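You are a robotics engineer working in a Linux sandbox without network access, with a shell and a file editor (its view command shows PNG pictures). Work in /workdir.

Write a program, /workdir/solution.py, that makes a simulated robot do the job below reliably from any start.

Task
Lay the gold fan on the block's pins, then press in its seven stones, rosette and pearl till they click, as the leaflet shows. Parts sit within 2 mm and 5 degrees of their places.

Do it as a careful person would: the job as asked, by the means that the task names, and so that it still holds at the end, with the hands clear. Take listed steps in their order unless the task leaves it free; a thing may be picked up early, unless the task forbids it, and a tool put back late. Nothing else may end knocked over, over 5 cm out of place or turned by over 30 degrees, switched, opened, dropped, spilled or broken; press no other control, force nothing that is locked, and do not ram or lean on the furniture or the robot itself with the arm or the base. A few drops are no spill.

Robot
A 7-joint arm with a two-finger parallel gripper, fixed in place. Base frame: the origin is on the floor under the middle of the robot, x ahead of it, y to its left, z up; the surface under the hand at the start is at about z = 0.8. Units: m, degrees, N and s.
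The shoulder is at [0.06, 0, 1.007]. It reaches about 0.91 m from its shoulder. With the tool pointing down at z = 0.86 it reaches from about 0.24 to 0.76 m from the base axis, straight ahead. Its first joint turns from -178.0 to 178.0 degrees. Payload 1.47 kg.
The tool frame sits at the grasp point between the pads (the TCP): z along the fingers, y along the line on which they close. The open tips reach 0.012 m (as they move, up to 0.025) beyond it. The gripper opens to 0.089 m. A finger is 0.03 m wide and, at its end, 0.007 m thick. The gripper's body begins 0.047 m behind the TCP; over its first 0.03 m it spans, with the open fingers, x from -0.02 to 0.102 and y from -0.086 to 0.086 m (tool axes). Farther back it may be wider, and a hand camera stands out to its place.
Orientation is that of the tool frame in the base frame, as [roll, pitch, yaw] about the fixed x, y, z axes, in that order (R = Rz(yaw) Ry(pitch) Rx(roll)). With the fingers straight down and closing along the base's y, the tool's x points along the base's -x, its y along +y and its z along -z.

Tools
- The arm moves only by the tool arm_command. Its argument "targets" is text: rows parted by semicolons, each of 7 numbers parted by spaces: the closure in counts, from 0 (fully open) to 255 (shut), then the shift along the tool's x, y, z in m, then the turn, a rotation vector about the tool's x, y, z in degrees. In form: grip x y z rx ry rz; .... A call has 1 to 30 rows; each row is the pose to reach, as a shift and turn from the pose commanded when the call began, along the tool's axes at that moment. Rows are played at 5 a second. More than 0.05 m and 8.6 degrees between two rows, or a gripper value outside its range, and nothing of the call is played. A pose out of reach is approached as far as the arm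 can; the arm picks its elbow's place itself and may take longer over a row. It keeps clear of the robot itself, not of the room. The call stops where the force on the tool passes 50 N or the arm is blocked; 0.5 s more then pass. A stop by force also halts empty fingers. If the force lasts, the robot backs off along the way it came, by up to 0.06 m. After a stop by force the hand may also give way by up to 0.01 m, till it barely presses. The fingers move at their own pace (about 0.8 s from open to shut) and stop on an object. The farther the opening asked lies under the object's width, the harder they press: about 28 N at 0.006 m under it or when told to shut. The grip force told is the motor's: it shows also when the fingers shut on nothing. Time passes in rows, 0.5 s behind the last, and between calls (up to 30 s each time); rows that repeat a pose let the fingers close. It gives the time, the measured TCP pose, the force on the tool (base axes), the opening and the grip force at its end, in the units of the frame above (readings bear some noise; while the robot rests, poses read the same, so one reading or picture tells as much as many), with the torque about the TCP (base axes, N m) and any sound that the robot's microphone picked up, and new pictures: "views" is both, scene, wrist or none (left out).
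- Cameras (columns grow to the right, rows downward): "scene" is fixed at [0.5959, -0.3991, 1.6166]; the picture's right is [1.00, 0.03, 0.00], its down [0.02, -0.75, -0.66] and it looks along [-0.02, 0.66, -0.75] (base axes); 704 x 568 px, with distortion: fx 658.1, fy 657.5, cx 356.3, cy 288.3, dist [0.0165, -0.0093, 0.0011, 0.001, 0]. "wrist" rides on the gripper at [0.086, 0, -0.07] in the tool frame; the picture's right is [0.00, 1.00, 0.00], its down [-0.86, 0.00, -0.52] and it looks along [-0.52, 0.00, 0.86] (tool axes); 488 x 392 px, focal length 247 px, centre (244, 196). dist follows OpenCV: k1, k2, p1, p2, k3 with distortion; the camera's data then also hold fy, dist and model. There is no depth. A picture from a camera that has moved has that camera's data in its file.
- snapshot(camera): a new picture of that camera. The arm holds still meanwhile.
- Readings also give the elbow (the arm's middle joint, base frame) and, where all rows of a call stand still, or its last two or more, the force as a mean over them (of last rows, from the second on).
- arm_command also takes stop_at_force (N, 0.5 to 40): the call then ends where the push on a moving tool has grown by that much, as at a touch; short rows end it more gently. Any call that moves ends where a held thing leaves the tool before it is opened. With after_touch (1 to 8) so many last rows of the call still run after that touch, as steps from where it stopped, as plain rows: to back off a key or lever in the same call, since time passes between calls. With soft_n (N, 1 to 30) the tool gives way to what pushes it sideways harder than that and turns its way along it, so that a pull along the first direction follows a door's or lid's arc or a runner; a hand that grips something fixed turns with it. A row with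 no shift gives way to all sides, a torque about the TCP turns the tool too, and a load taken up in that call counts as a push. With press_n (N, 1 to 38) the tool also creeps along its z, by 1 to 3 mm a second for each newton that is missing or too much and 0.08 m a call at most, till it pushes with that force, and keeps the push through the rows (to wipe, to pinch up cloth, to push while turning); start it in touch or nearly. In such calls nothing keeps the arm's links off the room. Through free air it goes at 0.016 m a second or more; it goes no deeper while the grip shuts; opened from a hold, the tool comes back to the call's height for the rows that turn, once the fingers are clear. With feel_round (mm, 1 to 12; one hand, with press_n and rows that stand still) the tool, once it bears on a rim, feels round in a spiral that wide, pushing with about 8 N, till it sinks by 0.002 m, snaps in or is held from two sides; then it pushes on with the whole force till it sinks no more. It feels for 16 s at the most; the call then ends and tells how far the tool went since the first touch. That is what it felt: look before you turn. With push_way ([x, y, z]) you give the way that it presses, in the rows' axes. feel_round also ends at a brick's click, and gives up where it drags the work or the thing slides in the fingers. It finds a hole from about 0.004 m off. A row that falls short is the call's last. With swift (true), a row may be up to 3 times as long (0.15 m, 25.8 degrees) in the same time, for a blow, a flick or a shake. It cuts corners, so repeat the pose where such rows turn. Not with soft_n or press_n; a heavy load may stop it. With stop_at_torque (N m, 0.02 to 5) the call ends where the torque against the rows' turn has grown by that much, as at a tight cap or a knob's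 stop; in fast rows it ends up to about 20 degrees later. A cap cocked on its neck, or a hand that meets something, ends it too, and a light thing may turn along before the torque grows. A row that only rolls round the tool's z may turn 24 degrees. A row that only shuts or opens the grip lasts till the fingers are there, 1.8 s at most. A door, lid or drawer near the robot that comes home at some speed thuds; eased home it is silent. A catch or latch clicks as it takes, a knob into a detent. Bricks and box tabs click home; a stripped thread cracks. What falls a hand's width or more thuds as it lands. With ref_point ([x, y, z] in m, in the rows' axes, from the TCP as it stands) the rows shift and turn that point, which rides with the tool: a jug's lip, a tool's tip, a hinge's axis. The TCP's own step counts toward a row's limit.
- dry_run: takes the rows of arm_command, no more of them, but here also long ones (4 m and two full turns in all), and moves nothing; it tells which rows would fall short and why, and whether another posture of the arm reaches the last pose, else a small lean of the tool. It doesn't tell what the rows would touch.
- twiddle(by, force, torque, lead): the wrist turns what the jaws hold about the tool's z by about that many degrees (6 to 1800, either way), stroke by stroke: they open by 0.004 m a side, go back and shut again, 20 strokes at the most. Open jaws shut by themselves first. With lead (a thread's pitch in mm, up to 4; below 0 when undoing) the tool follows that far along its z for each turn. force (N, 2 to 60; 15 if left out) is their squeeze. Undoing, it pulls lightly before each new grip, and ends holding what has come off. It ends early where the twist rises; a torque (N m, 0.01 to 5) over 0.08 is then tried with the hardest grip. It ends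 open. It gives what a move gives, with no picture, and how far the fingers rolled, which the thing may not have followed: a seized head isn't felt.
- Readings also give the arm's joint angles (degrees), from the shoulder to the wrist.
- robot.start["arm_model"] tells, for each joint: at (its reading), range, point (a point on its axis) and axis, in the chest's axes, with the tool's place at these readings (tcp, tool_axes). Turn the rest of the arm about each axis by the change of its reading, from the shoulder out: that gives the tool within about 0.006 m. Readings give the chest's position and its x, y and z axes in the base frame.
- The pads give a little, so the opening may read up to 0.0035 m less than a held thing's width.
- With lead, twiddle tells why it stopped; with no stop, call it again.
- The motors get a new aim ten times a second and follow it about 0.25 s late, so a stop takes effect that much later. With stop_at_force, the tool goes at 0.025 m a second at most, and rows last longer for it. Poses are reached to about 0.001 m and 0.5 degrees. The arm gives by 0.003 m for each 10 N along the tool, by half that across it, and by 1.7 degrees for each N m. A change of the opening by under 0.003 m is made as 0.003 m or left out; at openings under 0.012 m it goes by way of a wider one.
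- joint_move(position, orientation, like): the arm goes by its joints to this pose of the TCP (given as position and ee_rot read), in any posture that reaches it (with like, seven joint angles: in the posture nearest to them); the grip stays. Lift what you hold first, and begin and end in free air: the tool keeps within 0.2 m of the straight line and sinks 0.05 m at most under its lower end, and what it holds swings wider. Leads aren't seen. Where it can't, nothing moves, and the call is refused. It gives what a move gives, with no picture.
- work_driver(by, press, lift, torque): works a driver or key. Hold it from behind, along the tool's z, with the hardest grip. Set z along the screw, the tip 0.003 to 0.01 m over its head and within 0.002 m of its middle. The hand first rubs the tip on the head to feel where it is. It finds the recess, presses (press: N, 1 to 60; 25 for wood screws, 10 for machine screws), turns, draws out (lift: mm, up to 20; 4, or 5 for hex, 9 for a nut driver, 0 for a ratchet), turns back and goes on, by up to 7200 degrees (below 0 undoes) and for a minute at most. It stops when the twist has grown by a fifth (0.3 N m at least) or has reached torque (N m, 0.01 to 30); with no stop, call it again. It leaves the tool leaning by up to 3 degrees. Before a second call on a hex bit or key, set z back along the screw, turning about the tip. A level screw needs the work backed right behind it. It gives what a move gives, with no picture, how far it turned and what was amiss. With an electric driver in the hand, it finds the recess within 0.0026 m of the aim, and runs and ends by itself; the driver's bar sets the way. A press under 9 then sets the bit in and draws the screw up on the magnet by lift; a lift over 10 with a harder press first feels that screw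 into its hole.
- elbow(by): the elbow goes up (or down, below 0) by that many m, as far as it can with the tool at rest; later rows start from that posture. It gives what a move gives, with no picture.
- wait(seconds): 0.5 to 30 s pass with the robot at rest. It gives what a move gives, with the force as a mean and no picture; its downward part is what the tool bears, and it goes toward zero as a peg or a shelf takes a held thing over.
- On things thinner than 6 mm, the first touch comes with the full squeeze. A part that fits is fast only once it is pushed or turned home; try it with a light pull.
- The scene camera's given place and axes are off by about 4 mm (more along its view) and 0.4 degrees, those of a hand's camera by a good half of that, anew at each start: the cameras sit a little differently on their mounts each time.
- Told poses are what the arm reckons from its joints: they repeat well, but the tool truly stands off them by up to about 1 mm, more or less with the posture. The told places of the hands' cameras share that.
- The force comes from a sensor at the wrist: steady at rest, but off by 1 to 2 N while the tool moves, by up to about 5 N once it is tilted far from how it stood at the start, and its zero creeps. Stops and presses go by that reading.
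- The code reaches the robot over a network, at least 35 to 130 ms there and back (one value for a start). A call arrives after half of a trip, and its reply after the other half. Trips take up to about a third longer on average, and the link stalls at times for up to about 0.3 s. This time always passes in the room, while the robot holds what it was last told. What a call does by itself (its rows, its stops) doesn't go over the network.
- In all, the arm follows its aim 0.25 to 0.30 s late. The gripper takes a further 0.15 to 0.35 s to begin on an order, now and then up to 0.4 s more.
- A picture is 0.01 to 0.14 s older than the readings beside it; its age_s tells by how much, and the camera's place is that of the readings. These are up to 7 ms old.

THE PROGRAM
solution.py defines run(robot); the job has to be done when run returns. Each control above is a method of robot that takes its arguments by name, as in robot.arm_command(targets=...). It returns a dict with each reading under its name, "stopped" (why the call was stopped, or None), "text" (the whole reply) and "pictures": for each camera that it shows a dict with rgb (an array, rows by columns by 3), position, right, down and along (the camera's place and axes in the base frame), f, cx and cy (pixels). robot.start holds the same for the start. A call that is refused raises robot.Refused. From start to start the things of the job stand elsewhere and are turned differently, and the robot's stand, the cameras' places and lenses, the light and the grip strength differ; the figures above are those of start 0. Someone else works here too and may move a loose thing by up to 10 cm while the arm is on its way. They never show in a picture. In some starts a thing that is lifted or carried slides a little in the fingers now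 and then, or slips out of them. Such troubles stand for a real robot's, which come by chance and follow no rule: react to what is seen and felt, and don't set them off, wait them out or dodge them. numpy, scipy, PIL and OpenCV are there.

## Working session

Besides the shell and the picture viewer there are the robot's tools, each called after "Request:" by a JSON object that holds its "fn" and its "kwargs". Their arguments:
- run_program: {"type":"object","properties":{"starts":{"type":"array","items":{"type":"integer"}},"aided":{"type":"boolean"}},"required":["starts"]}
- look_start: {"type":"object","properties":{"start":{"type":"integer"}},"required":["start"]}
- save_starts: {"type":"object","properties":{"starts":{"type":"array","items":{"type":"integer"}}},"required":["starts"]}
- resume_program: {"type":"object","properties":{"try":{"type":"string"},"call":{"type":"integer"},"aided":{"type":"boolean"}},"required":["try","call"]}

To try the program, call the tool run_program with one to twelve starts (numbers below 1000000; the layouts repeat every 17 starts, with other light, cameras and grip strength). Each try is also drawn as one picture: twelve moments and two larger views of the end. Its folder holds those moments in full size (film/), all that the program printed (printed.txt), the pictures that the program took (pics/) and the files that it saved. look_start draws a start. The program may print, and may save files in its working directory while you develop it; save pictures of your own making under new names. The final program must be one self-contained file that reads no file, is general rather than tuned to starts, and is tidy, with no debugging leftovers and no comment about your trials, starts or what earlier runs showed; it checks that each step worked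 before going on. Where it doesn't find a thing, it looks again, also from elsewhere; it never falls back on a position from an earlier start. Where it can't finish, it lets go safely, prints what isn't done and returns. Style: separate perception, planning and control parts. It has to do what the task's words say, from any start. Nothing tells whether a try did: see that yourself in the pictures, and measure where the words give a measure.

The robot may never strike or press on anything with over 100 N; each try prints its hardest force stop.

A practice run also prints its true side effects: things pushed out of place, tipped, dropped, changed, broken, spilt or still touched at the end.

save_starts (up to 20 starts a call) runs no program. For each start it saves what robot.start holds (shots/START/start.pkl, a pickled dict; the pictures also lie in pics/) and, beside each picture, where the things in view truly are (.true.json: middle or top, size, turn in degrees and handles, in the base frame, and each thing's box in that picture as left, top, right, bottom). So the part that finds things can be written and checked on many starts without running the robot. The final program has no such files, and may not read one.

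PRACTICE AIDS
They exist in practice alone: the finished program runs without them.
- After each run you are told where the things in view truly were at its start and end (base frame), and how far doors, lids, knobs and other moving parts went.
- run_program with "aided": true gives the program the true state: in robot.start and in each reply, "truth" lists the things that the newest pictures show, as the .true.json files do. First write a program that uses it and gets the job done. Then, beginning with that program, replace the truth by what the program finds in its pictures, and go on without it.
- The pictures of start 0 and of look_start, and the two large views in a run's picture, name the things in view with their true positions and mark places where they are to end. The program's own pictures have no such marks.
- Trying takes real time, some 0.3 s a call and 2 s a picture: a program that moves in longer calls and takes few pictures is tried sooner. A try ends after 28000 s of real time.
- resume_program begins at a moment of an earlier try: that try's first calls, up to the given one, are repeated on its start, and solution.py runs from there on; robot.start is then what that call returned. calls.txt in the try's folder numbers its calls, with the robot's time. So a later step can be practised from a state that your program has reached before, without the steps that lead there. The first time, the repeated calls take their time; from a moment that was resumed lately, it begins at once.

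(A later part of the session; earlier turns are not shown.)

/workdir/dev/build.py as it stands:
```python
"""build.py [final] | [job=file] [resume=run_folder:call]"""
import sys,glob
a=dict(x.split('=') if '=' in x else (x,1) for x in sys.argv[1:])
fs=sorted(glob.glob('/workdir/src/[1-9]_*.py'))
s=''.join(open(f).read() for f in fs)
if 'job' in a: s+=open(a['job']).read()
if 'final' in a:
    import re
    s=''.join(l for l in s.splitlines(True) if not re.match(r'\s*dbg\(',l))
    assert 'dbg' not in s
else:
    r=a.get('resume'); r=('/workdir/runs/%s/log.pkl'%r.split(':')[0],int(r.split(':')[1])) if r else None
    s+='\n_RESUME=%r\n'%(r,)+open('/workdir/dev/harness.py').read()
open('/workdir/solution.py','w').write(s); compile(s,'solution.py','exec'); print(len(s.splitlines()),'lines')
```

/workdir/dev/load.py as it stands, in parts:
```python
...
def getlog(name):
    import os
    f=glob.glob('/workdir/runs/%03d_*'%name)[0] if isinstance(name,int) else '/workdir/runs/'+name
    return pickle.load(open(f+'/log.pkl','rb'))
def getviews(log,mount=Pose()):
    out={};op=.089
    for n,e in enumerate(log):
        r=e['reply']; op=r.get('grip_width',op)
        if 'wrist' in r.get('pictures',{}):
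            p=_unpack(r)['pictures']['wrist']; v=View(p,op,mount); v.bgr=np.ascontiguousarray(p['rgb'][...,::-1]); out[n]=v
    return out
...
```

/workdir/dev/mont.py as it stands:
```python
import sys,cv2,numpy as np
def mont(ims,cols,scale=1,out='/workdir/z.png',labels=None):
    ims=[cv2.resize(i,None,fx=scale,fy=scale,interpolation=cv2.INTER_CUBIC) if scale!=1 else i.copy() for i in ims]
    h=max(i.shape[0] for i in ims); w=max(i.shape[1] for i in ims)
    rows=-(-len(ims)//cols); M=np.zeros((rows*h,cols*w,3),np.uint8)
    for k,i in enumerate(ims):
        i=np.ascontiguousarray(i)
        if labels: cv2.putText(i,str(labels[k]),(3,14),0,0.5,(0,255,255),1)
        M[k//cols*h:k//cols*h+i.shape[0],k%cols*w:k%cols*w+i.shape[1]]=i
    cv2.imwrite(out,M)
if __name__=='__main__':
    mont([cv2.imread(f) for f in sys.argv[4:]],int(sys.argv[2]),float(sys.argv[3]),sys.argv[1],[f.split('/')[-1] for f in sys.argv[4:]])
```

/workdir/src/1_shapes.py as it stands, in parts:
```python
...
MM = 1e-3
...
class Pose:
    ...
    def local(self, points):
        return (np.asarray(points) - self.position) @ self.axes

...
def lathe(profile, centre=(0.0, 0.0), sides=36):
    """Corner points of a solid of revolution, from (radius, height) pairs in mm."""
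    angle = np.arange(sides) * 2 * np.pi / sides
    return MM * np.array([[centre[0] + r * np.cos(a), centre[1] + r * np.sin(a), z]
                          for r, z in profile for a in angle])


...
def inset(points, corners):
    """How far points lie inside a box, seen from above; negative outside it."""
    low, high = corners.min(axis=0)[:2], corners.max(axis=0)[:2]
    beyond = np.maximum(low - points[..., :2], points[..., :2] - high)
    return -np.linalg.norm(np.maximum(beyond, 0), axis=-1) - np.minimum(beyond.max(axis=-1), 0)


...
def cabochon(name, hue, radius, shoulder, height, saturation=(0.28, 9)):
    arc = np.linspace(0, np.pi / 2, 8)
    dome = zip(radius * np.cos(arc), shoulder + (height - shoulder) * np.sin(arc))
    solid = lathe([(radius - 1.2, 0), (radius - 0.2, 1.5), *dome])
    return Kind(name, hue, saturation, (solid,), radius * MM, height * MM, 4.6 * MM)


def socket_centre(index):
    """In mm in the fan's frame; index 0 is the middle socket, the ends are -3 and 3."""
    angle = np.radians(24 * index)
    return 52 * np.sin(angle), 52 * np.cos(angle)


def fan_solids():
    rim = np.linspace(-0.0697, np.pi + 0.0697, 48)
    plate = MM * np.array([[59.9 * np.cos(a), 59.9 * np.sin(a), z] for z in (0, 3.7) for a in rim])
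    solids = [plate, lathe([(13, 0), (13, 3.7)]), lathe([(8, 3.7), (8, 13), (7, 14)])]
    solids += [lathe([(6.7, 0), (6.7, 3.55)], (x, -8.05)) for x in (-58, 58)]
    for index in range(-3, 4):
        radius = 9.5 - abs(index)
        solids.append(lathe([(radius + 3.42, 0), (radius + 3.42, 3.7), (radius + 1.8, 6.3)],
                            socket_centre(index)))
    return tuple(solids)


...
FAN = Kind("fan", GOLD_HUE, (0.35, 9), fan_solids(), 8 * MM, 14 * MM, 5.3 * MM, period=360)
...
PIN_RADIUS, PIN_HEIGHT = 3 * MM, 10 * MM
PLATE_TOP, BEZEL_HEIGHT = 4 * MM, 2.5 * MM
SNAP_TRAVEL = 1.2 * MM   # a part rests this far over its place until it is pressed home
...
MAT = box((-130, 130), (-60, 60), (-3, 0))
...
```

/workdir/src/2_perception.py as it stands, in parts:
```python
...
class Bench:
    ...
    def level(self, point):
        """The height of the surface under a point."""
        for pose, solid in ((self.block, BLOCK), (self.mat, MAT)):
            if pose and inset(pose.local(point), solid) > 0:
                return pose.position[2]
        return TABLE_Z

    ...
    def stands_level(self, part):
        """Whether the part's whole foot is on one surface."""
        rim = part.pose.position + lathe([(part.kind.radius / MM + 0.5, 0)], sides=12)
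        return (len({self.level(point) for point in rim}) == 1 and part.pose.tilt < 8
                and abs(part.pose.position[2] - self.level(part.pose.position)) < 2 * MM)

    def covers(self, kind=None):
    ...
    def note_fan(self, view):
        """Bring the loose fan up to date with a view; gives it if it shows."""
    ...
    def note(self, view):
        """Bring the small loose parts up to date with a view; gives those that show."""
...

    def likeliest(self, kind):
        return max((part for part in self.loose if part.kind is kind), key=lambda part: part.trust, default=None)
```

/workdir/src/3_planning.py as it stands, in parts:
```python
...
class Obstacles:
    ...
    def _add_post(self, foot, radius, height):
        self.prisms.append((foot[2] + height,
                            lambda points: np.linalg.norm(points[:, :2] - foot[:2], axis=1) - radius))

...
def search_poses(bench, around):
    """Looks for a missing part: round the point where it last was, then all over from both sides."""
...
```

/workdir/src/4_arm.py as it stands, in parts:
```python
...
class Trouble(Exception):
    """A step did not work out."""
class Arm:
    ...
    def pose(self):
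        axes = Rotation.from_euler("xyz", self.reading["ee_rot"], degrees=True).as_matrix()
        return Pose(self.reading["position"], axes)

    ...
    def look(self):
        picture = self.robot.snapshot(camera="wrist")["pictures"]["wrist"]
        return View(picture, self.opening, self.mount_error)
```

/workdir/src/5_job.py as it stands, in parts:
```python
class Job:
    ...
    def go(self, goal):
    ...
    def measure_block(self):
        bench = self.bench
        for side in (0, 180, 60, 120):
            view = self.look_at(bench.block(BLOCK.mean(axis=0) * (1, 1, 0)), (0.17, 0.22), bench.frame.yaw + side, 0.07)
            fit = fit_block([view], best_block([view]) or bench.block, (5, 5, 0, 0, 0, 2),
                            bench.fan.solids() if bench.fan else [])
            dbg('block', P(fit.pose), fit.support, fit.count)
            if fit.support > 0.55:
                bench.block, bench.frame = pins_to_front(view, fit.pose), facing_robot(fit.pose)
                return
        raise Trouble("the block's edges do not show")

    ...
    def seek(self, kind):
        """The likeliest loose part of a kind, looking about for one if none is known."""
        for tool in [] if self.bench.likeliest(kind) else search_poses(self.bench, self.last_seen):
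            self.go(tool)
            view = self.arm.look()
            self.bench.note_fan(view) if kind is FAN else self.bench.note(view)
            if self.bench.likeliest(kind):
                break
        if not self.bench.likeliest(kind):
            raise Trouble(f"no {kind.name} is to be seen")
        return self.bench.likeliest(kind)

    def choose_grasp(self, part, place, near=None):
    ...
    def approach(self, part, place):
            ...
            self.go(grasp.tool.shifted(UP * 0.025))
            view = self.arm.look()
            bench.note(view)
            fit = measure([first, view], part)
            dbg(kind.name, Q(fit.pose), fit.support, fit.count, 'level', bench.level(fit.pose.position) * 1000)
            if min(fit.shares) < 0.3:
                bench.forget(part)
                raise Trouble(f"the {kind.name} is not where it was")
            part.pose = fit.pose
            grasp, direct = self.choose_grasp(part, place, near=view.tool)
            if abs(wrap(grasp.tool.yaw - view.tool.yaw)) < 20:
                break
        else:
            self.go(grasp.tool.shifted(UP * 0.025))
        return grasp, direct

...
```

```bash
cd /workdir; head -60 runs/016_start17/dbg.txt | cut -c1-220
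```

```text
[13] mount [ 0.53 -2.83 -1.63] 0.27 [1.0, 0.89, 1.0] [467.55 356.46 800.   142.08   0.09]
[15] block [561.15 405.39 820.   134.96   0.  ] 0.96 439
[15] leaflet [329.96  19.84 -20.  ] mat [250.16 -81.79 -17.  ] [('fan', 1.0), ('red', 1.6), ('pur', 1.6), ('gre', 1.6), ('pea', 2.0), ('pur', 1.6), ('blu', 1.4), ('blu', 1.4), ('gre', 1.3), ('ros', 0.6)]
[20] fan [467.43 356.4  799.85   0.45   0.27 142.17] 0.76 277 level 800.0
[20] grasp [467.43 356.4  830.45  42.17   0.  ] 28.0 6.0 [ 0.   0.  30.6]
[25] spot [451.38 338.18 800.   142.05   0.  ]
[34] fan [451.03 338.36 799.85  -0.01   0.19 142.14] 0.98 451 level 800.0
[34] grasp [451.03 338.36 830.45 -37.86   0.  ] 28.0 6.0 [ 0.   0.  30.6]
[43] held [ 0.34  0.   29.88] -> [ 0.73  0.15 29.6 ] 0.36 0.94 198
[45] fan high 0.11
[48] fan off [-0.19 -0.23  0.04  0.2   0.28] 0.98 198
[53] red stone [547.96 239.31 799.31   0.     0.     0.  ] 0.86 135 level 800.0
[55] red stone [547.78 239.41 799.06   0.     0.     0.  ] 0.96 152 level 800.0
[55] grasp [544.06 242.75 828.94 -42.     0.  ] 31.0 6.0 [ 5.    0.   29.88]
[64] held [ 5.22  0.   30.56] -> [ 4.74  0.04 30.26] 0.22 0.86 36
[64] fan [ 0.09 -0.2   0.04] 0.02 0.92 55
[66] high -0.72 [-0.2, -0.1, 1.2]
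[67] pressed [ 1.09  0.79 -0.65] 1 [-0.8, -0.8, 1.4] stopped in row 14: the force o
[74] purple stone [526.37 164.08 799.67   0.     0.     0.  ] 0.72 103 level 800.0
[74] grasp [526.37 164.08 829.56  18.     0.  ] 29.0 6.0 [ 0.   0.  29.9]
[79] spot [550.78 183.06 803.    -0.08   0.  ]
[88] purple stone [667.86  69.44 802.19   0.     0.     0.  ] 0.65 93 level 803.0
[88] grasp [662.89  68.92 832.09   6.     0.  ] 29.0 6.0 [ 5.   0.  29.9]
[93] trouble
[94] spot [663.83  69.84 803.    -0.15   0.  ]
[103] purple stone [550.25 182.9  802.35   0.     0.    -0.08] 0.7 99 level 803.0
[103] grasp [545.49 181.37 832.25  17.92   0.  ] 29.0 6.0 [ 5.  -0.  29.9]
[108] trouble
[109] spot [550.78 183.06 803.    -0.19   0.  ]
[118] purple stone [663.79  69.39 802.28   0.     0.    -0.15] 0.8 114 level 803.0
[118] grasp [658.82  68.88 832.18   5.85   0.  ] 29.0 6.0 [ 5.  -0.  29.9]
[127] held [ 5.33  0.   30.18] -> [ 5.18  0.04 29.89] 0.12 0.78 28
[127] fan [ 0.53  1.2  -0.01] -0.18 0.98 177
[129] high -0.62 [0.2, 0.5, 0.7]
[130] pressed [-0.27 -0.8  -0.6 ] 1 [-0.4, 0.0, 1.5] stopped in row 13: the force o
[137] purple stone [550.28 182.36 802.55   0.     0.    -0.19] 0.7 100 level 803.0
[137] grasp [545.52 180.84 832.45  17.81   0.  ] 29.0 6.0 [ 5.  -0.  29.9]
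[142] trouble
[143] spot [550.78 183.06 803.    -0.3    0.  ]
[152] purple stone [550.86 182.14 802.3    0.     0.    -0.3 ] 0.7 100 level 803.0
[152] grasp [546.1  180.62 832.2   17.7    0.  ] 29.0 6.0 [ 5.   0.  29.9]
[157] trouble
[158] spot [550.78 183.06 803.    -0.43   0.  ]
[167] purple stone [550.06 182.15 802.31   0.     0.    -0.43] 0.69 98 level 803.0
[167] grasp [545.29 180.64 832.2   17.57   0.  ] 29.0 6.0 [ 5.   0.  29.9]
[172] trouble
[173] spot [550.78 183.06 803.    -0.52   0.  ]
[182] purple stone [550.99 182.65 802.8    0.     0.    -0.52] 0.64 92 level 803.0
[182] grasp [546.22 181.15 832.7   17.48   0.  ] 29.0 6.0 [ 5.  -0.  29.9]
[187] trouble
[188] spot [550.78 183.06 803.    -0.58   0.  ]
[197] purple stone [549.8  182.29 802.15   0.     0.    -0.58] 0.58 82 level 803.0
[197] grasp [545.22 180.31 832.04  23.42   0.  ] 29.0 6.0 [ 5.  -0.  29.9]
[202] trouble
[203] spot [550.78 183.06 803.    -0.66   0.  ]
[212] purple stone [549.93 183.34 801.97   0.     0.    -0.66] 0.74 105 level 803.0
[212] grasp [545.34 181.36 831.87  23.34   0.  ] 29.0 6.0 [ 5.  -0.  29.9]
[217] trouble
[218] spot [550.78 183.06 803.    -0.79   0.  ]
```

```bash
cd /workdir; python3 - <<'E'
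s=open('src/3_planning.py').read()
s=s.replace('''        for index in range(-3, 4):
            self._add_post(pose((*np.multiply(socket_centre(index), MM), PLATE_TOP)),
                           (11.5 - abs(index)) * MM, BEZEL_HEIGHT)
''','')
open('src/3_planning.py','w').write(s)
s=open('src/1_shapes.py').read()
s=s.replace("height * MM, 4.6 * MM)","height * MM, 4.8 * MM)").replace("PLATE_TOP, BEZEL_HEIGHT = 4 * MM, 2.5 * MM","PLATE_TOP = 4 * MM")
open('src/1_shapes.py','w').write(s)
s=open('src/2_perception.py').read()
s=s.replace('''        """Whether the part's whole foot is on one surface."""
        rim = part.pose.position + lathe([(part.kind.radius / MM + 0.5, 0)], sides=12)
        return (len({self.level(point) for point in rim}) == 1 and part.pose.tilt < 8
                and abs(part.pose.position[2] - self.level(part.pose.position)) < 2 * MM)
''','''        """Whether the part stands upright rather than propped on the mat's edge or on something else."""
        foot = part.pose.position
        propped = self.mat and 1 * MM - part.kind.radius < inset(self.mat.local(foot), MAT) < 2 * MM
        return not propped and part.pose.tilt < 8 and abs(foot[2] - self.level(foot)) < 2 * MM
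''')
s=s.replace('''    def likeliest(self, kind):
        return max((part for part in self.loose if part.kind is kind), key=lambda part: part.trust, default=None)
''','''    def likeliest(self, kind, point):
        """The surest part of a kind; of several sure ones, that nearest to the point."""
        return max((part for part in self.loose if part.kind is kind), default=None,
                   key=lambda part: (min(part.trust, 0.8), -np.linalg.norm(part.pose.position - point)))
''')
open('src/2_perception.py','w').write(s)
s=open('src/5_job.py').read()
s=s.replace('''        for tool in [] if self.bench.likeliest(kind) else search_poses(self.bench, self.last_seen):
            self.go(tool)
            view = self.arm.look()
            self.bench.note_fan(view) if kind is FAN else self.bench.note(view)
            if self.bench.likeliest(kind):
                break
        if not self.bench.likeliest(kind):
            raise Trouble(f"no {kind.name} is to be seen")
        return self.bench.likeliest(kind)
''','''        bench = self.bench
        for tool in [None, *search_poses(bench, self.last_seen)]:
            if tool:
                self.go(tool)
                (bench.note_fan if kind is FAN else bench.note)(self.arm.look())
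            part = bench.likeliest(kind, self.arm.pose.position)
            if part:
                return part
        raise Trouble(f"no {kind.name} is to be seen")
''')
s=s.replace('''            part.pose = fit.pose
''','''            part.pose = fit.pose
            if bench.stands_level(part):
                part.pose.position[2] = bench.level(part.pose.position)
''')
open('src/5_job.py','w').write(s)
E
python3 dev/build.py
```

```text
1496 lines
```

Request:
{"fn": "run_program", "kwargs": {"starts": [17]}}

```text
start 17: the program ran to its end; ended at 405 s after 241 calls; force stops 0; side effects: none; picture: runs/017_start17/film.png
truly, at the start (base frame, m): fan setting middle [0.453, 0.337, 0.807], turned 142.0 degrees; green stone middle [0.533, 0.274, 0.807], turned 145.0 degrees; blue stone middle [0.71, 0.008, 0.809], turned 30.0 degrees; purple stone middle [0.526, 0.164, 0.808], turned 24.0 degrees; red stone middle [0.547, 0.24, 0.808], turned 131.0 degrees; purple stone middle [0.668, 0.07, 0.811], turned 106.0 degrees; blue stone middle [0.702, 0.145, 0.81], turned 46.0 degrees; green stone middle [0.734, -0.03, 0.807], turned -108.0 degrees; rosette middle [0.727, 0.081, 0.809], turned 105.0 degrees; pearl middle [0.663, 0.16, 0.81], turned -28.0 degrees
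truly, at the end (base frame, m): fan setting middle [0.544, 0.388, 0.827], turned -45.0 degrees; green stone middle [0.573, 0.348, 0.83], turned 177.0 degrees; blue stone middle [0.525, 0.423, 0.83], turned 20.0 degrees; purple stone middle [0.576, 0.39, 0.831], turned 130.0 degrees; red stone middle [0.564, 0.408, 0.831], turned 98.0 degrees; purple stone middle [0.546, 0.42, 0.831], turned 67.0 degrees; blue stone middle [0.579, 0.368, 0.83], turned 148.0 degrees; green stone middle [0.504, 0.418, 0.83], turned -81.0 degrees; rosette middle [0.527, 0.371, 0.834], turned 134.0 degrees; pearl middle [0.527, 0.371, 0.844], turned 4.0 degrees; leaflet middle [0.83, 0.229, 0.933], turned -45.0 degrees; clamp nut middle [0.276, 0.679, 0.877], turned -45.0 degrees; pouring funnel middle [0.209, 0.636, 0.893], turned -45.0 degrees
truly, parts that move: left low cupboard door turns from 0 (shut) to 108 (open) degrees: 0 at the start, 0 to 0 on the way, 0 at the end; right low cupboard door turns from 0 (shut) to 108 (open) degrees: 0 at the start, 0 to 0 on the way, 0 at the end
Done: the fan is on its pins and all nine parts have clicked in.
```

```bash
cd /workdir; tail -n +13 runs/017_start17/dbg.txt | grep -v grasp | cut -c1-120
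```

```text
[61] held [ 0.39  0.   29.97] -> [ 0.34  0.02 29.96] 0.21 0.95 39
[61] fan [0.42 0.06 0.03] 0.01 0.93 51
[63] high 0.24 [-0.5, 0.2, 1.1]
[64] pressed [-0.19  0.45 -0.06] 1 [-0.7, 0.2, 1.1] stopped in row 13: the force o
[71] purple stone [526.19 164.4  800.11   0.     0.     0.  ] 0.78 111 level 800.0
[76] spot [550.56 183.14 803.    -0.08   0.  ]
[85] purple stone [549.73 182.84 802.05   0.     0.    -0.08] 0.7 100 level 803.0
[93] held [ 5.59  0.   30.6 ] -> [ 5.67 -0.05 30.5 ] 0.31 0.81 30
[93] fan [ 0.98 -0.05  0.03] 0.43 0.97 173
[95] high -0.22 [-0.6, 0.1, 1.2]
[96] pressed [-0.15  0.31 -0.39] 1 [-0.7, -0.4, 0.9] stopped in row 13: the force o
[103] purple stone [667.98  69.59 802.3    0.     0.     0.  ] 0.69 99 level 803.0
[112] held [ 5.42  0.   30.45] -> [ 5.89 -0.05 30.4 ] 0.1 0.75 27
[112] fan [ 0.41 -0.41 -0.06] 0.31 0.97 174
[114] high 0.01 [0.1, 0.5, 0.9]
[115] pressed [1.11 0.75 0.14] 1 [-0.9, -0.4, 2.6] stopped in row 14: the force o
[122] blue stone [701.99 144.56 802.14   0.     0.     0.  ] 0.88 112 level 803.0
[131] held [ 5.88  0.   30.35] -> [ 5.91  0.   30.2 ] 0.46 1.0 31
[131] fan [ 1.04  0.08 -0.01] 0.32 0.94 189
[133] high 0.29 [-0.1, 0.4, 1.2]
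[134] pressed [ 0.32 -0.09 -0.05] 1 [-0.2, -0.2, 1.4] stopped in row 13: the force o
[142] blue stone [709.58   7.55 800.75   0.     0.     0.  ] 0.6 77 level 800.0
[151] held [ 5.06  0.   30.77] -> [ 4.1  -0.09 30.38] 0.18 0.81 26
[151] fan [ 0.8  -0.34  0.01] 0.3 0.94 188
[153] high -0.19 [-0.5, -0.2, 2.3]
[154] pressed [ 0.01  1.09 -0.67] 0 [-0.7, 0.1, 2.6] stopped in row 14: the force o
[160] push 24 0.08 -1.02 1 [-0.6, 0.0, 2.1]
[166] green stone [532.71 273.25 799.2    0.     0.     0.  ] 0.76 84 level 800.0
[174] held [ 5.37  0.   31.26] -> [ 5.47 -0.02 31.29] 0.22 0.76 19
[174] fan [ 0.89 -0.03  0.04] 0.62 0.93 182
[176] high -0.22 [-0.5, 0.3, 0.8]
[177] pressed [-0.1   0.22 -0.18] 1 [-0.5, -0.1, 0.8] stopped in row 13: the force o
[184] green stone [734.36 -30.44 799.32   0.     0.     0.  ] 0.77 85 level 800.0
[193] held [ 5.15  0.   29.98] -> [ 5.37 -0.04 30.  ] 0.06 0.76 19
[193] fan [ 0.97  0.16 -0.01] 0.59 0.93 161
[195] high -0.16 [0.0, 0.0, 0.9]
[196] pressed [ 0.15  0.32 -0.71] 1 [-0.5, -0.1, 0.7] stopped in row 13: the force o
[203] rosette [727.29  81.03 804.77   0.     0.   -14.23] 0.68 93 level 803.0
[212] held [-0.04  0.   26.85] -> [-1.03 -0.08 26.21] 0.09 0.63 43
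[212] fan [ 1.3  -0.28 -0.05] 0.48 0.84 148
[214] high 0.69 [-0.3, 0.0, 1.1]
[220] push 24 0.48 -0.72 1 [-0.9, -0.4, 1.5]
[226] pearl [663.7  159.23 803.36   0.     0.     0.  ] 0.89 104 level 803.0
[235] held [ 0.91  0.   30.55] -> [ 0.84 -0.02 30.46] 0.25 0.46 13
[235] fan [ 1.25 -0.1   0.09] 0.34 0.88 152
[237] high 0.33 [0.1, 0.0, 0.7]
[238] pressed [0.09 0.38 0.04] 1 [-0.8, -0.5, 1.2] stopped in row 12: the force o
```

View /workdir/runs/017_start17/film.png

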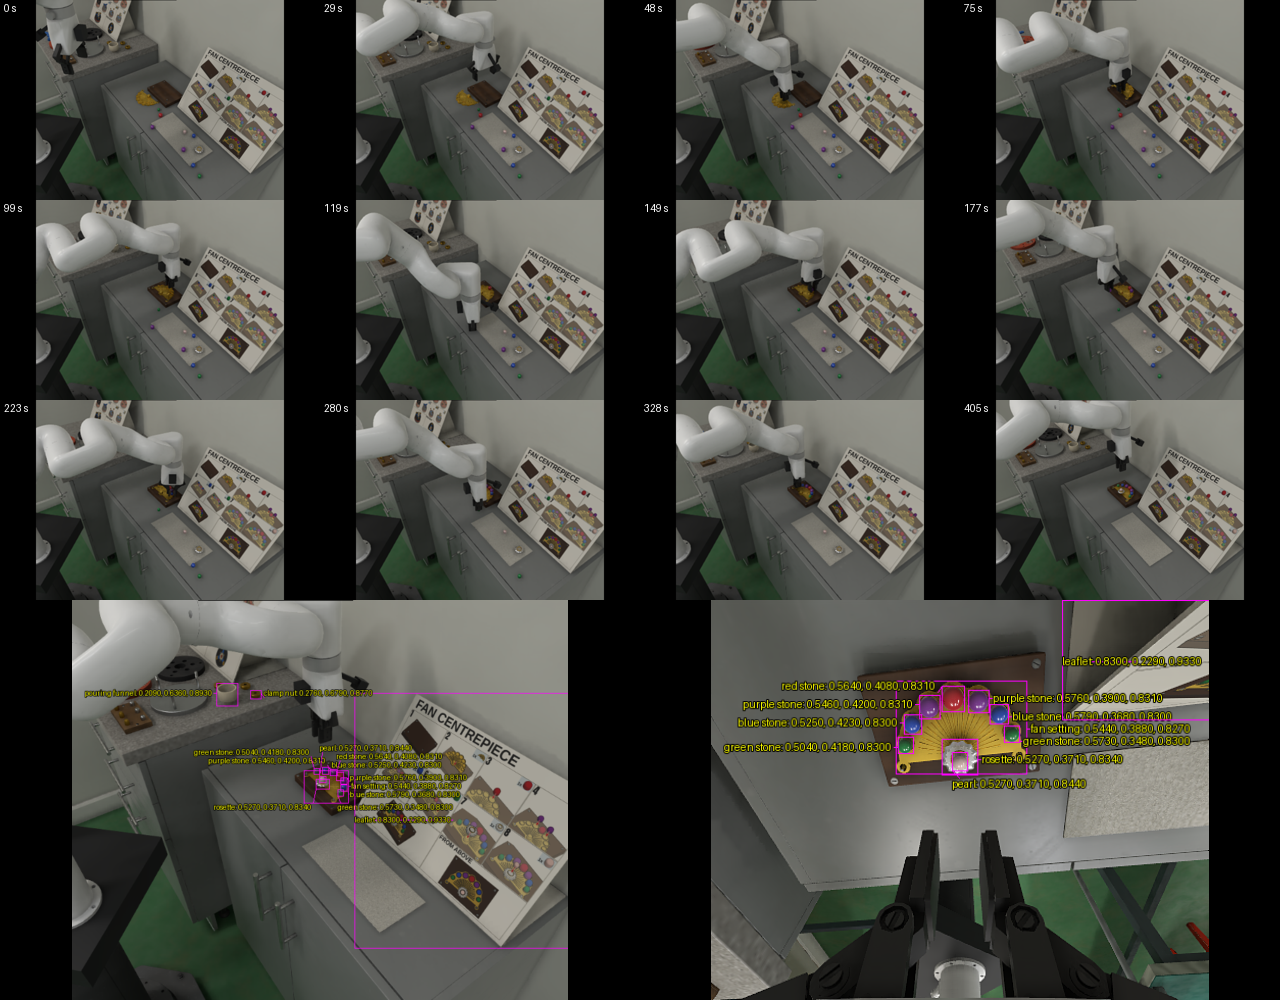

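Request:
{"fn": "run_program", "kwargs": {"starts": [18,19,20,21,22,23]}}

```text
start 18: the program ran to its end; ended at 17 s after 9 calls; force stops 0; side effects: none; picture: runs/018_start18/film.png
truly, at the start (base frame, m): fan setting middle [0.431, 0.565, 0.807], turned -23.0 degrees; green stone middle [0.695, 0.033, 0.807], turned -55.0 degrees; blue stone middle [0.434, 0.338, 0.807], turned 33.0 degrees; purple stone middle [0.695, 0.22, 0.811], turned -36.0 degrees; red stone middle [0.746, 0.056, 0.808], turned -33.0 degrees; purple stone middle [0.681, 0.269, 0.808], turned 4.0 degrees; blue stone middle [0.527, 0.354, 0.807], turned 8.0 degrees; green stone middle [0.624, 0.294, 0.81], turned 49.0 degrees; rosette middle [0.81, 0.069, 0.806], turned -60.0 degrees; pearl middle [0.607, 0.26, 0.81], turned 68.0 degrees
truly, at the end (base frame, m): fan setting middle [0.431, 0.565, 0.807], turned -23.0 degrees; green stone middle [0.695, 0.033, 0.807], turned -55.0 degrees; blue stone middle [0.434, 0.338, 0.807], turned 33.0 degrees; purple stone middle [0.695, 0.22, 0.811], turned -36.0 degrees; red stone middle [0.746, 0.056, 0.808], turned -33.0 degrees; purple stone middle [0.681, 0.269, 0.808], turned 4.0 degrees; blue stone middle [0.527, 0.354, 0.807], turned 8.0 degrees; green stone middle [0.624, 0.294, 0.81], turned 49.0 degrees; rosette middle [0.81, 0.069, 0.806], turned -60.0 degrees; pearl middle [0.607, 0.26, 0.81], turned 68.0 degrees; clamp nut middle [0.276, 0.749, 0.877], turned -45.0 degrees; pouring funnel middle [0.209, 0.706, 0.893], turned -45.0 degrees; leaflet middle [0.83, 0.299, 0.933], turned -45.0 degrees
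Not finished: the arm fell short.

start 19: the program ran to its end; ended at 375 s after 222 calls; force stops 0; side effects: none; picture: runs/018_start19/film.png
truly, at the start (base frame, m): fan setting middle [0.327, 0.51, 0.807], turned 89.0 degrees; green stone middle [0.535, 0.321, 0.81], turned -71.0 degrees; blue stone middle [0.555, 0.352, 0.81], turned 131.0 degrees; purple stone middle [0.683, 0.1, 0.808], turned -78.0 degrees; red stone middle [0.742, 0.094, 0.808], turned 73.0 degrees; purple stone middle [0.539, 0.181, 0.808], turned 141.0 degrees; blue stone middle [0.714, 0.135, 0.807], turned -43.0 degrees; green stone middle [0.444, 0.418, 0.807], turned 149.0 degrees; rosette middle [0.39, 0.369, 0.806], turned 140.0 degrees; pearl middle [0.509, 0.249, 0.807], turned 124.0 degrees
truly, at the end (base frame, m): fan setting middle [0.474, 0.53, 0.827], turned -45.0 degrees; green stone middle [0.433, 0.559, 0.83], turned -86.0 degrees; blue stone middle [0.454, 0.565, 0.83], turned -145.0 degrees; purple stone middle [0.475, 0.562, 0.831], turned -105.0 degrees; red stone middle [0.493, 0.55, 0.831], turned 119.0 degrees; purple stone middle [0.505, 0.532, 0.831], turned -114.0 degrees; blue stone middle [0.509, 0.51, 0.83], turned 44.0 degrees; green stone middle [0.503, 0.489, 0.83], turned 164.0 degrees; rosette middle [0.457, 0.513, 0.834], turned 135.0 degrees; pearl middle [0.457, 0.513, 0.844], turned 145.0 degrees; leaflet middle [0.746, 0.37, 0.933], turned -47.0 degrees
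truly, parts that move: left low cupboard door turns from 0 (shut) to 108 (open) degrees: 0 at the start, 0 to 0 on the way, 0 at the end; right low cupboard door turns from 0 (shut) to 108 (open) degrees: 0 at the start, 0 to 0 on the way, 0 at the end
Trying again: the arm was stopped: stopped in row 5: the held thing left the tool; the commanded pose is now the measured one.
Done: the fan is on its pins and all nine parts have clicked in.

start 20: the program ran to its end; ended at 350 s after 212 calls; force stops 0; side effects: none; picture: runs/018_start20/film.png
truly, at the start (base frame, m): fan setting middle [0.347, 0.493, 0.807], turned 100.0 degrees; green stone middle [0.45, 0.301, 0.807], turned -149.0 degrees; blue stone middle [0.779, 0.104, 0.807], turned 2.0 degrees; purple stone middle [0.577, 0.268, 0.811], turned 162.0 degrees; red stone middle [0.669, 0.219, 0.811], turned 32.0 degrees; purple stone middle [0.515, 0.367, 0.808], turned 5.0 degrees; blue stone middle [0.485, 0.393, 0.807], turned 127.0 degrees; green stone middle [0.404, 0.398, 0.807], turned -50.0 degrees; rosette middle [0.561, 0.321, 0.809], turned -84.0 degrees; pearl middle [0.542, 0.193, 0.807], turned 116.0 degrees; leaflet middle [0.787, 0.339, 0.933], turned -46.0 degrees
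truly, at the end (base frame, m): fan setting middle [0.508, 0.494, 0.827], turned -45.0 degrees; green stone middle [0.467, 0.524, 0.83], turned -169.0 degrees; blue stone middle [0.488, 0.529, 0.83], turned -29.0 degrees; purple stone middle [0.509, 0.526, 0.831], turned 111.0 degrees; red stone middle [0.528, 0.514, 0.831], turned 62.0 degrees; purple stone middle [0.539, 0.496, 0.831], turned 45.0 degrees; blue stone middle [0.543, 0.475, 0.83], turned 163.0 degrees; green stone middle [0.537, 0.454, 0.83], turned -32.0 degrees; rosette middle [0.491, 0.477, 0.834], turned -45.0 degrees; pearl middle [0.491, 0.477, 0.844], turned 137.0 degrees; leaflet middle [0.787, 0.339, 0.933], turned -46.0 degrees; clamp nut middle [0.24, 0.785, 0.877], turned -45.0 degrees; pouring funnel middle [0.173, 0.742, 0.893], turned -45.0 degrees
truly, parts that move: left low cupboard door turns from 0 (shut) to 108 (open) degrees: 0 at the start, 0 to 0 on the way, 0 at the end; right low cupboard door turns from 0 (shut) to 108 (open) degrees: 0 at the start, 0 to 0 on the way, 0 at the end
Trying again: the blue stone is not where it was.
Done: the fan is on its pins and all nine parts have clicked in.

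start 21: the program ran to its end; ended at 239 s after 148 calls; force stops 0; side effects: none; picture: runs/018_start21/film.png
truly, at the start (base frame, m): fan setting middle [0.354, 0.511, 0.807], turned -51.0 degrees; green stone middle [0.588, 0.361, 0.807], turned -162.0 degrees; blue stone middle [0.493, 0.422, 0.807], turned 131.0 degrees; purple stone middle [0.528, 0.392, 0.811], turned -87.0 degrees; red stone middle [0.414, 0.351, 0.808], turned -105.0 degrees; purple stone middle [0.576, 0.288, 0.811], turned 138.0 degrees; blue stone middle [0.317, 0.411, 0.807], turned 125.0 degrees; green stone middle [0.5, 0.224, 0.807], turned 129.0 degrees; rosette middle [0.554, 0.184, 0.806], turned 93.0 degrees; pearl middle [0.724, 0.219, 0.807], turned 163.0 degrees; pouring funnel middle [0.138, 0.777, 0.893], turned -45.0 degrees
truly, at the end (base frame, m): fan setting middle [0.473, 0.53, 0.827], turned -45.0 degrees; green stone middle [0.588, 0.361, 0.807], turned -162.0 degrees; blue stone middle [0.508, 0.51, 0.83], turned 158.0 degrees; purple stone middle [0.504, 0.531, 0.831], turned -42.0 degrees; red stone middle [0.493, 0.549, 0.831], turned -96.0 degrees; purple stone middle [0.475, 0.561, 0.831], turned 102.0 degrees; blue stone middle [0.453, 0.564, 0.83], turned 70.0 degrees; green stone middle [0.5, 0.224, 0.807], turned 129.0 degrees; rosette middle [0.554, 0.184, 0.806], turned 93.0 degrees; pearl middle [0.724, 0.219, 0.807], turned 163.0 degrees; leaflet middle [0.759, 0.37, 0.933], turned -45.0 degrees
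truly, parts that move: left low cupboard door turns from 0 (shut) to 108 (open) degrees: 0 at the start, 0 to 0 on the way, 0 at the end; right low cupboard door turns from 0 (shut) to 108 (open) degrees: 0 at the start, 0 to 0 on the way, 0 at the end
Trying again: the blue stone is not where it was.
Trying again: the green stone cannot be gripped where it lies.
Trying again: the green stone cannot be gripped where it lies.
Trying again: the green stone cannot be gripped where it lies.
Trying again: the green stone cannot be gripped where it lies.
Trying again: the green stone cannot be gripped where it lies.
Trying again: the green stone cannot be gripped where it lies.
Not finished: too many tries.

start 22: the program ran to its end; ended at 409 s after 251 calls; force stops 0; side effects: none; picture: runs/018_start22/film.png
truly, at the start (base frame, m): fan setting middle [0.338, 0.485, 0.807], turned 104.0 degrees; green stone middle [0.583, 0.253, 0.81], turned -117.0 degrees; blue stone middle [0.737, 0.117, 0.81], turned 52.0 degrees; purple stone middle [0.483, 0.41, 0.808], turned 59.0 degrees; red stone middle [0.578, 0.179, 0.808], turned -175.0 degrees; purple stone middle [0.812, 0.103, 0.808], turned -93.0 degrees; blue stone middle [0.447, 0.316, 0.807], turned -40.0 degrees; green stone middle [0.756, 0.027, 0.807], turned 150.0 degrees; rosette middle [0.635, 0.228, 0.809], turned -35.0 degrees; pearl middle [0.75, 0.203, 0.807], turned -165.0 degrees; pouring funnel middle [0.209, 0.706, 0.893], turned -45.0 degrees; clamp nut middle [0.276, 0.749, 0.877], turned -45.0 degrees
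truly, at the end (base frame, m): fan setting middle [0.544, 0.459, 0.827], turned -45.0 degrees; green stone middle [0.574, 0.418, 0.83], turned -70.0 degrees; blue stone middle [0.524, 0.494, 0.83], turned 33.0 degrees; purple stone middle [0.576, 0.46, 0.831], turned 140.0 degrees; red stone middle [0.564, 0.479, 0.831], turned 82.0 degrees; purple stone middle [0.546, 0.49, 0.831], turned -133.0 degrees; blue stone middle [0.579, 0.439, 0.83], turned 19.0 degrees; green stone middle [0.503, 0.488, 0.83], turned 171.0 degrees; rosette middle [0.527, 0.442, 0.834], turned -14.0 degrees; pearl middle [0.527, 0.442, 0.844], turned -154.0 degrees; leaflet middle [0.83, 0.299, 0.933], turned -45.0 degrees; clamp nut middle [0.276, 0.749, 0.877], turned -45.0 degrees; pouring funnel middle [0.209, 0.706, 0.893], turned -45.0 degrees
truly, parts that move: left low cupboard door turns from 0 (shut) to 108 (open) degrees: 0 at the start, 0 to 0 on the way, 0 at the end; right low cupboard door turns from 0 (shut) to 108 (open) degrees: 0 at the start, 0 to 0 on the way, 0 at the end
Done: the fan is on its pins and all nine parts have clicked in.

start 23: the program ran to its end; ended at 403 s after 236 calls; force stops 0; side effects: none; picture: runs/018_start23/film.png
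truly, at the start (base frame, m): fan setting middle [0.311, 0.358, 0.807], turned 138.0 degrees; green stone middle [0.52, 0.22, 0.81], turned -40.0 degrees; blue stone middle [0.587, 0.216, 0.809], turned 31.0 degrees; purple stone middle [0.456, 0.3, 0.808], turned -27.0 degrees; red stone middle [0.578, 0.156, 0.811], turned 124.0 degrees; purple stone middle [0.569, 0.043, 0.808], turned 170.0 degrees; blue stone middle [0.716, 0.009, 0.807], turned 143.0 degrees; green stone middle [0.405, 0.317, 0.807], turned -70.0 degrees; rosette middle [0.437, 0.131, 0.806], turned -1.0 degrees; pearl middle [0.669, 0.073, 0.807], turned -10.0 degrees; leaflet middle [0.724, 0.264, 0.933], turned -45.0 degrees
truly, at the end (base frame, m): fan setting middle [0.438, 0.424, 0.827], turned -45.0 degrees; green stone middle [0.397, 0.453, 0.83], turned -44.0 degrees; blue stone middle [0.473, 0.404, 0.83], turned -133.0 degrees; purple stone middle [0.47, 0.425, 0.831], turned 37.0 degrees; red stone middle [0.458, 0.443, 0.831], turned 156.0 degrees; purple stone middle [0.44, 0.455, 0.831], turned 131.0 degrees; blue stone middle [0.418, 0.459, 0.83], turned 134.0 degrees; green stone middle [0.467, 0.383, 0.83], turned -43.0 degrees; rosette middle [0.421, 0.407, 0.834], turned 15.0 degrees; pearl middle [0.421, 0.407, 0.844], turned 36.0 degrees; leaflet middle [0.724, 0.264, 0.933], turned -45.0 degrees
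truly, parts that move: left low cupboard door turns from 0 (shut) to 108 (open) degrees: 0 at the start, 0 to 0 on the way, 0 at the end; right low cupboard door turns from 0 (shut) to 108 (open) degrees: 0 at the start, 0 to 0 on the way, 0 at the end
Trying again: the fan is not where it was.
Done: the fan is on its pins and all nine parts have clicked in.
```

```bash
cd /workdir; ls runs/017_start17 runs/017_start17/film; du -sh runs
```

```text
runs/017_start17:
calls.txt
dbg.txt
film
film.png
log.pkl
pics
printed.txt
solution.py

runs/017_start17/film:
00_0s.png
01_29s.png
02_48s.png
03_75s.png
04_99s.png
05_119s.png
06_149s.png
07_177s.png
08_223s.png
09_280s.png
10_328s.png
11_405s.png
409M	runs
```

```bash
cd /workdir/dev; python3 - <<'E'
from load import *
L=getlog('018_start18')
for n in (7,8): print(L[n]['kw']['targets'].split(';')[-1], L[n]['reply']['text'][:60], L[n]['reply']['joint angles'], L[n]['reply']['text'][-250:])
E
for s in 19 20 21 23; do echo == $s; head -3 ../runs/018_start$s/dbg.txt | cut -c1-250; grep -B3 -A2 -m2 trouble ../runs/018_start$s/dbg.txt | cut -c1-150; done
```

```text
== 19
[13] mount [-1.16 -0.7  -1.71] 0.4 [0.99, 0.97, 1.0] [351.32 509.39 800.    89.04   0.01]
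[15] block [490.95 546.45 820.   134.77   0.  ] 0.96 462
[15] leaflet [318.62  10.67 -20.  ] mat [250.95 -81.21 -17.  ] [('fan', 1.0), ('blu', 0.3), ('gre', 1.4), ('gre', 1.2), ('pea', 1.8), ('pur', 1.4), ('blu', 1.2), ('ros', 0.5), ('ros', 0.2), ('red', 0.8), ('pur', 0.6)]
[164] pressed [-0.07 -0.15 -0.13] 1 [-0.3, -0.3, 1.5] stopped in row 14: the force o
[171] rosette [390.31 369.52 801.48   0.     0.   -10.86] 0.69 94 level 800.0
[171] grasp [390.31 369.52 826.72  49.14   0.  ] 44.0 6.0 [ 0.    0.   26.72]
[177] trouble
[186] rosette [389.88 366.44 801.27   0.     0.     9.41] 0.63 86 level 800.0
[186] grasp [389.88 366.44 826.72  39.41   0.  ] 44.0 6.0 [ 0.    0.   26.72]
== 20
[13] mount [-1.97  1.39 -3.37] 0.3 [1.0, 0.96, 1.0] [371.05 497.31 800.   100.4    0.06]
[15] block [525.92 511.45 820.   135.1    0.  ] 0.98 477
[15] leaflet [312.09  16.54 -20.  ] mat [249.6  -77.82 -17.  ] [('fan', 1.0), ('pur', 2.0), ('pur', 1.6), ('blu', 1.6), ('gre', 1.2), ('gre', 1.6), ('pea', 1.4), ('ros', 0.6), ('red', 1.7), ('blu', 0.8)]
[106] high 0.5 [-0.2, -0.3, 1.0]
[107] pressed [-0.15  0.49 -1.01] 1 [-0.3, -1.0, 1.5] stopped in row 15: the force o
[114] blue stone [779.64 104.32 799.25   0.     0.     0.  ] 0.49 60 level 800.0
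[114] trouble
[121] blue stone [696.83  77.11 799.57   0.     0.     0.  ] 0.95 120 level 800.0
[121] grasp [691.86  76.58 830.1    6.     0.  ] 27.0 6.0 [ 5.   0.  30.1]
== 21
[13] mount [ 0.35 -0.12 -0.32] 0.84 [0.95, 0.9, 0.97] [335.63 496.01 800.   -51.25   0.32]
[15] block [490.66 546.95 820.   135.09   0.  ] 0.91 408
[15] leaflet [328.14  18.97 -20.  ] mat [249.07 -80.98 -17.  ] [('fan', 1.0), ('red', 1.6), ('pur', 1.7), ('pur', 1.2), ('blu', 1.6), ('blu', 1.5), ('gre', 1.2), ('gre', 1.7), ('ros', 0.6), ('pea', 0.5), ('ros', 0.2)]
[102] fan [-0.73  0.12  0.19] 0.21 0.91 187
[104] high -0.03 [0.2, -0.4, 1.0]
[105] pressed [-0.11 -0.37 -0.01] 1 [-0.1, -0.8, 0.8] stopped in row 14: the force o
[110] trouble
[117] blue stone [391.29 348.42 799.54   0.     0.     0.  ] 0.86 110 level 800.0
[117] grasp [387.94 344.71 830.1   48.     0.  ] 27.0 6.0 [ 5.   0.  30.1]
--
[127] high -0.02 [-0.1, -0.4, 0.7]
[128] pressed [-0.36 -0.26 -0.2 ] 1 [-0.1, -0.5, 0.6] stopped in row 15: the force o
[135] green stone [587.68 361.45 798.6    0.     0.     0.  ] 0.65 72 level 800.0
[135] trouble
[137] trouble
[139] trouble
== 23
[13] mount [ 1.23 -0.06 -1.84] 0.21 [0.98, 1.0, 0.98] [327.23 375.47 800.   137.67   0.21]
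[15] block [454.99 440.67 820.   134.81   0.  ] 0.94 460
[15] leaflet [328.41  18.25 -20.  ] mat [250.67 -81.73 -17.  ] [('fan', 1.0), ('pur', 1.6), ('blu', 1.7), ('gre', 1.4), ('gre', 1.5), ('red', 1.7), ('pur', 1.3), ('pea', 1.5), ('ros', 0.4), ('blu', 0.8), ('ros', 0.6)]
[15] block [454.99 440.67 820.   134.81   0.  ] 0.94 460
[15] leaflet [328.41  18.25 -20.  ] mat [250.67 -81.73 -17.  ] [('fan', 1.0), ('pur', 1.6), ('blu', 1.7), ('gre', 1.4), ('gre', 1.5), ('red', 1.7), ('
[21] fan [327.28 375.52 799.62   0.09  -0.13 137.68] 0.53 256 level 800.0
[21] trouble
[34] fan [265.08 418.85 800.22  -0.13  -0.28 136.7 ] 0.93 446 level 800.0
[34] grasp [265.08 418.85 830.6  136.7    0.  ] 28.0 6.0 [ 0.   0.  30.6]Traceback (most recent call last):
  File "<stdin>", line 3, in <module>
KeyError: 'targets'
```

```bash
cd /workdir/dev; python3 - <<'E'
from load import *
L=getlog('018_start18')
for n in range(1,len(L)):
    if L[n]['name']!='snapshot': r=L[n]['reply']; print(n,L[n]['name'],L[n]['kw'].get('targets','').split(';')[-1], r['position'],r['ee_rot'], r['joint angles'], r['text'].split('\n')[-1][:300])
L=getlog('018_start21'); V=getviews(L); ks=[k for k in V if 128<k<140]
L2=getlog('018_start19'); V2=getviews(L2); k2=[k for k in V2 if 172<k<187]
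for n in range(175,181):
    r=L2[n]['reply']; print(n,L2[n]['name'],r.get('position'),r.get('grip_width'),r.get('heard'),r.get('stopped'))
mont([V[k].bgr for k in ks]+[V2[k].bgr for k in k2],3,1,labels=ks+k2)
E
```

```text
1 joint_move  [0.3873, 0.0562, 1.1005] [-179.8, 0.1, 99.6] [10.3, -27.6, -0.4, 121.1, -0.3, 86.8, -89.6] chest axes: [[1.0, 0.0, 0.0], [0.0, 1.0, 0.0], [0.0, 0.0, 1.0]]
2 arm_command  0 0.43316 0.07806 0.07067 -0.22444 0.03518 -35.31291 [0.3909, 0.4964, 1.0298] [179.7, -0.1, 134.9] [37.5, 26.4, 26.2, 74.2, -11.5, 81.7, -72.0] chest axes: [[1.0, 0.0001, 0.0], [-0.0001, 1.0, 0.0], [0.0, 0.0, 1.0]]
4 arm_command  0 -0.20082 0.00051 0.00065 0.30001 -0.09997 -0.01305 [0.5336, 0.3553, 1.0291] [-180.0, 0.2, 135.1] [21.1, 24.8, 21.6, 75.6, -9.1, 81.2, -92.8] chest axes: [[1.0, -0.0001, 0.0], [0.0001, 1.0, 0.0], [0.0, 0.0, 1.0]]
6 arm_command  0 -0.21974 -0.00969 0.00107 0.00968 0.19984 5.54341 [0.6816, 0.1934, 1.0285] [-179.8, 0.0, 129.6] [10.3, 42.8, 15.3, 46.2, -10.4, 92.2, -108.3] chest axes: [[1.0, 0.0, 0.0], [0.0, 1.0, 0.0], [0.0, 0.0, 1.0]]
8 arm_command  0 0.42696 0.05484 0.12951 -0.19616 -0.04790 -27.44479 [0.4712, 0.5249, 1.0294] [179.8, -0.2, 154.6] [47.8, 55.7, 18.6, 23.2, -15.4, 102.0, -99.4] chest axes: [[1.0, 0.0001, 0.0], [-0.0001, 1.0, 0.0], [0.0, 0.0, 1.0]]
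9 arm_command  0 0.00035 0.00035 -0.10000 0.00000 0.00000 0.00000 [0.4703, 0.5241, 1.0319] [179.8, -0.2, 154.6] [48.2, 56.4, 18.4, 21.2, -15.4, 103.1, -99.6] chest axes: [[1.0, 0.0, 0.0], [0.0, 1.0, 0.0], [0.0, 0.0, 1.0]]
175 snapshot None None None None
176 arm_command [0.3905, 0.3694, 0.8382] 0.032 None None
177 arm_command [0.4015, 0.3922, 0.8701] 0.0 None stopped in row 5: the held thing left the tool; the commanded pose is now the measured one
178 arm_command [0.4014, 0.3924, 0.8703] 0.0061 None None
179 arm_command [0.4016, 0.3927, 0.9003] 0.0061 None None
180 arm_command [0.4283, 0.3685, 0.9686] 0.0061 None None
```

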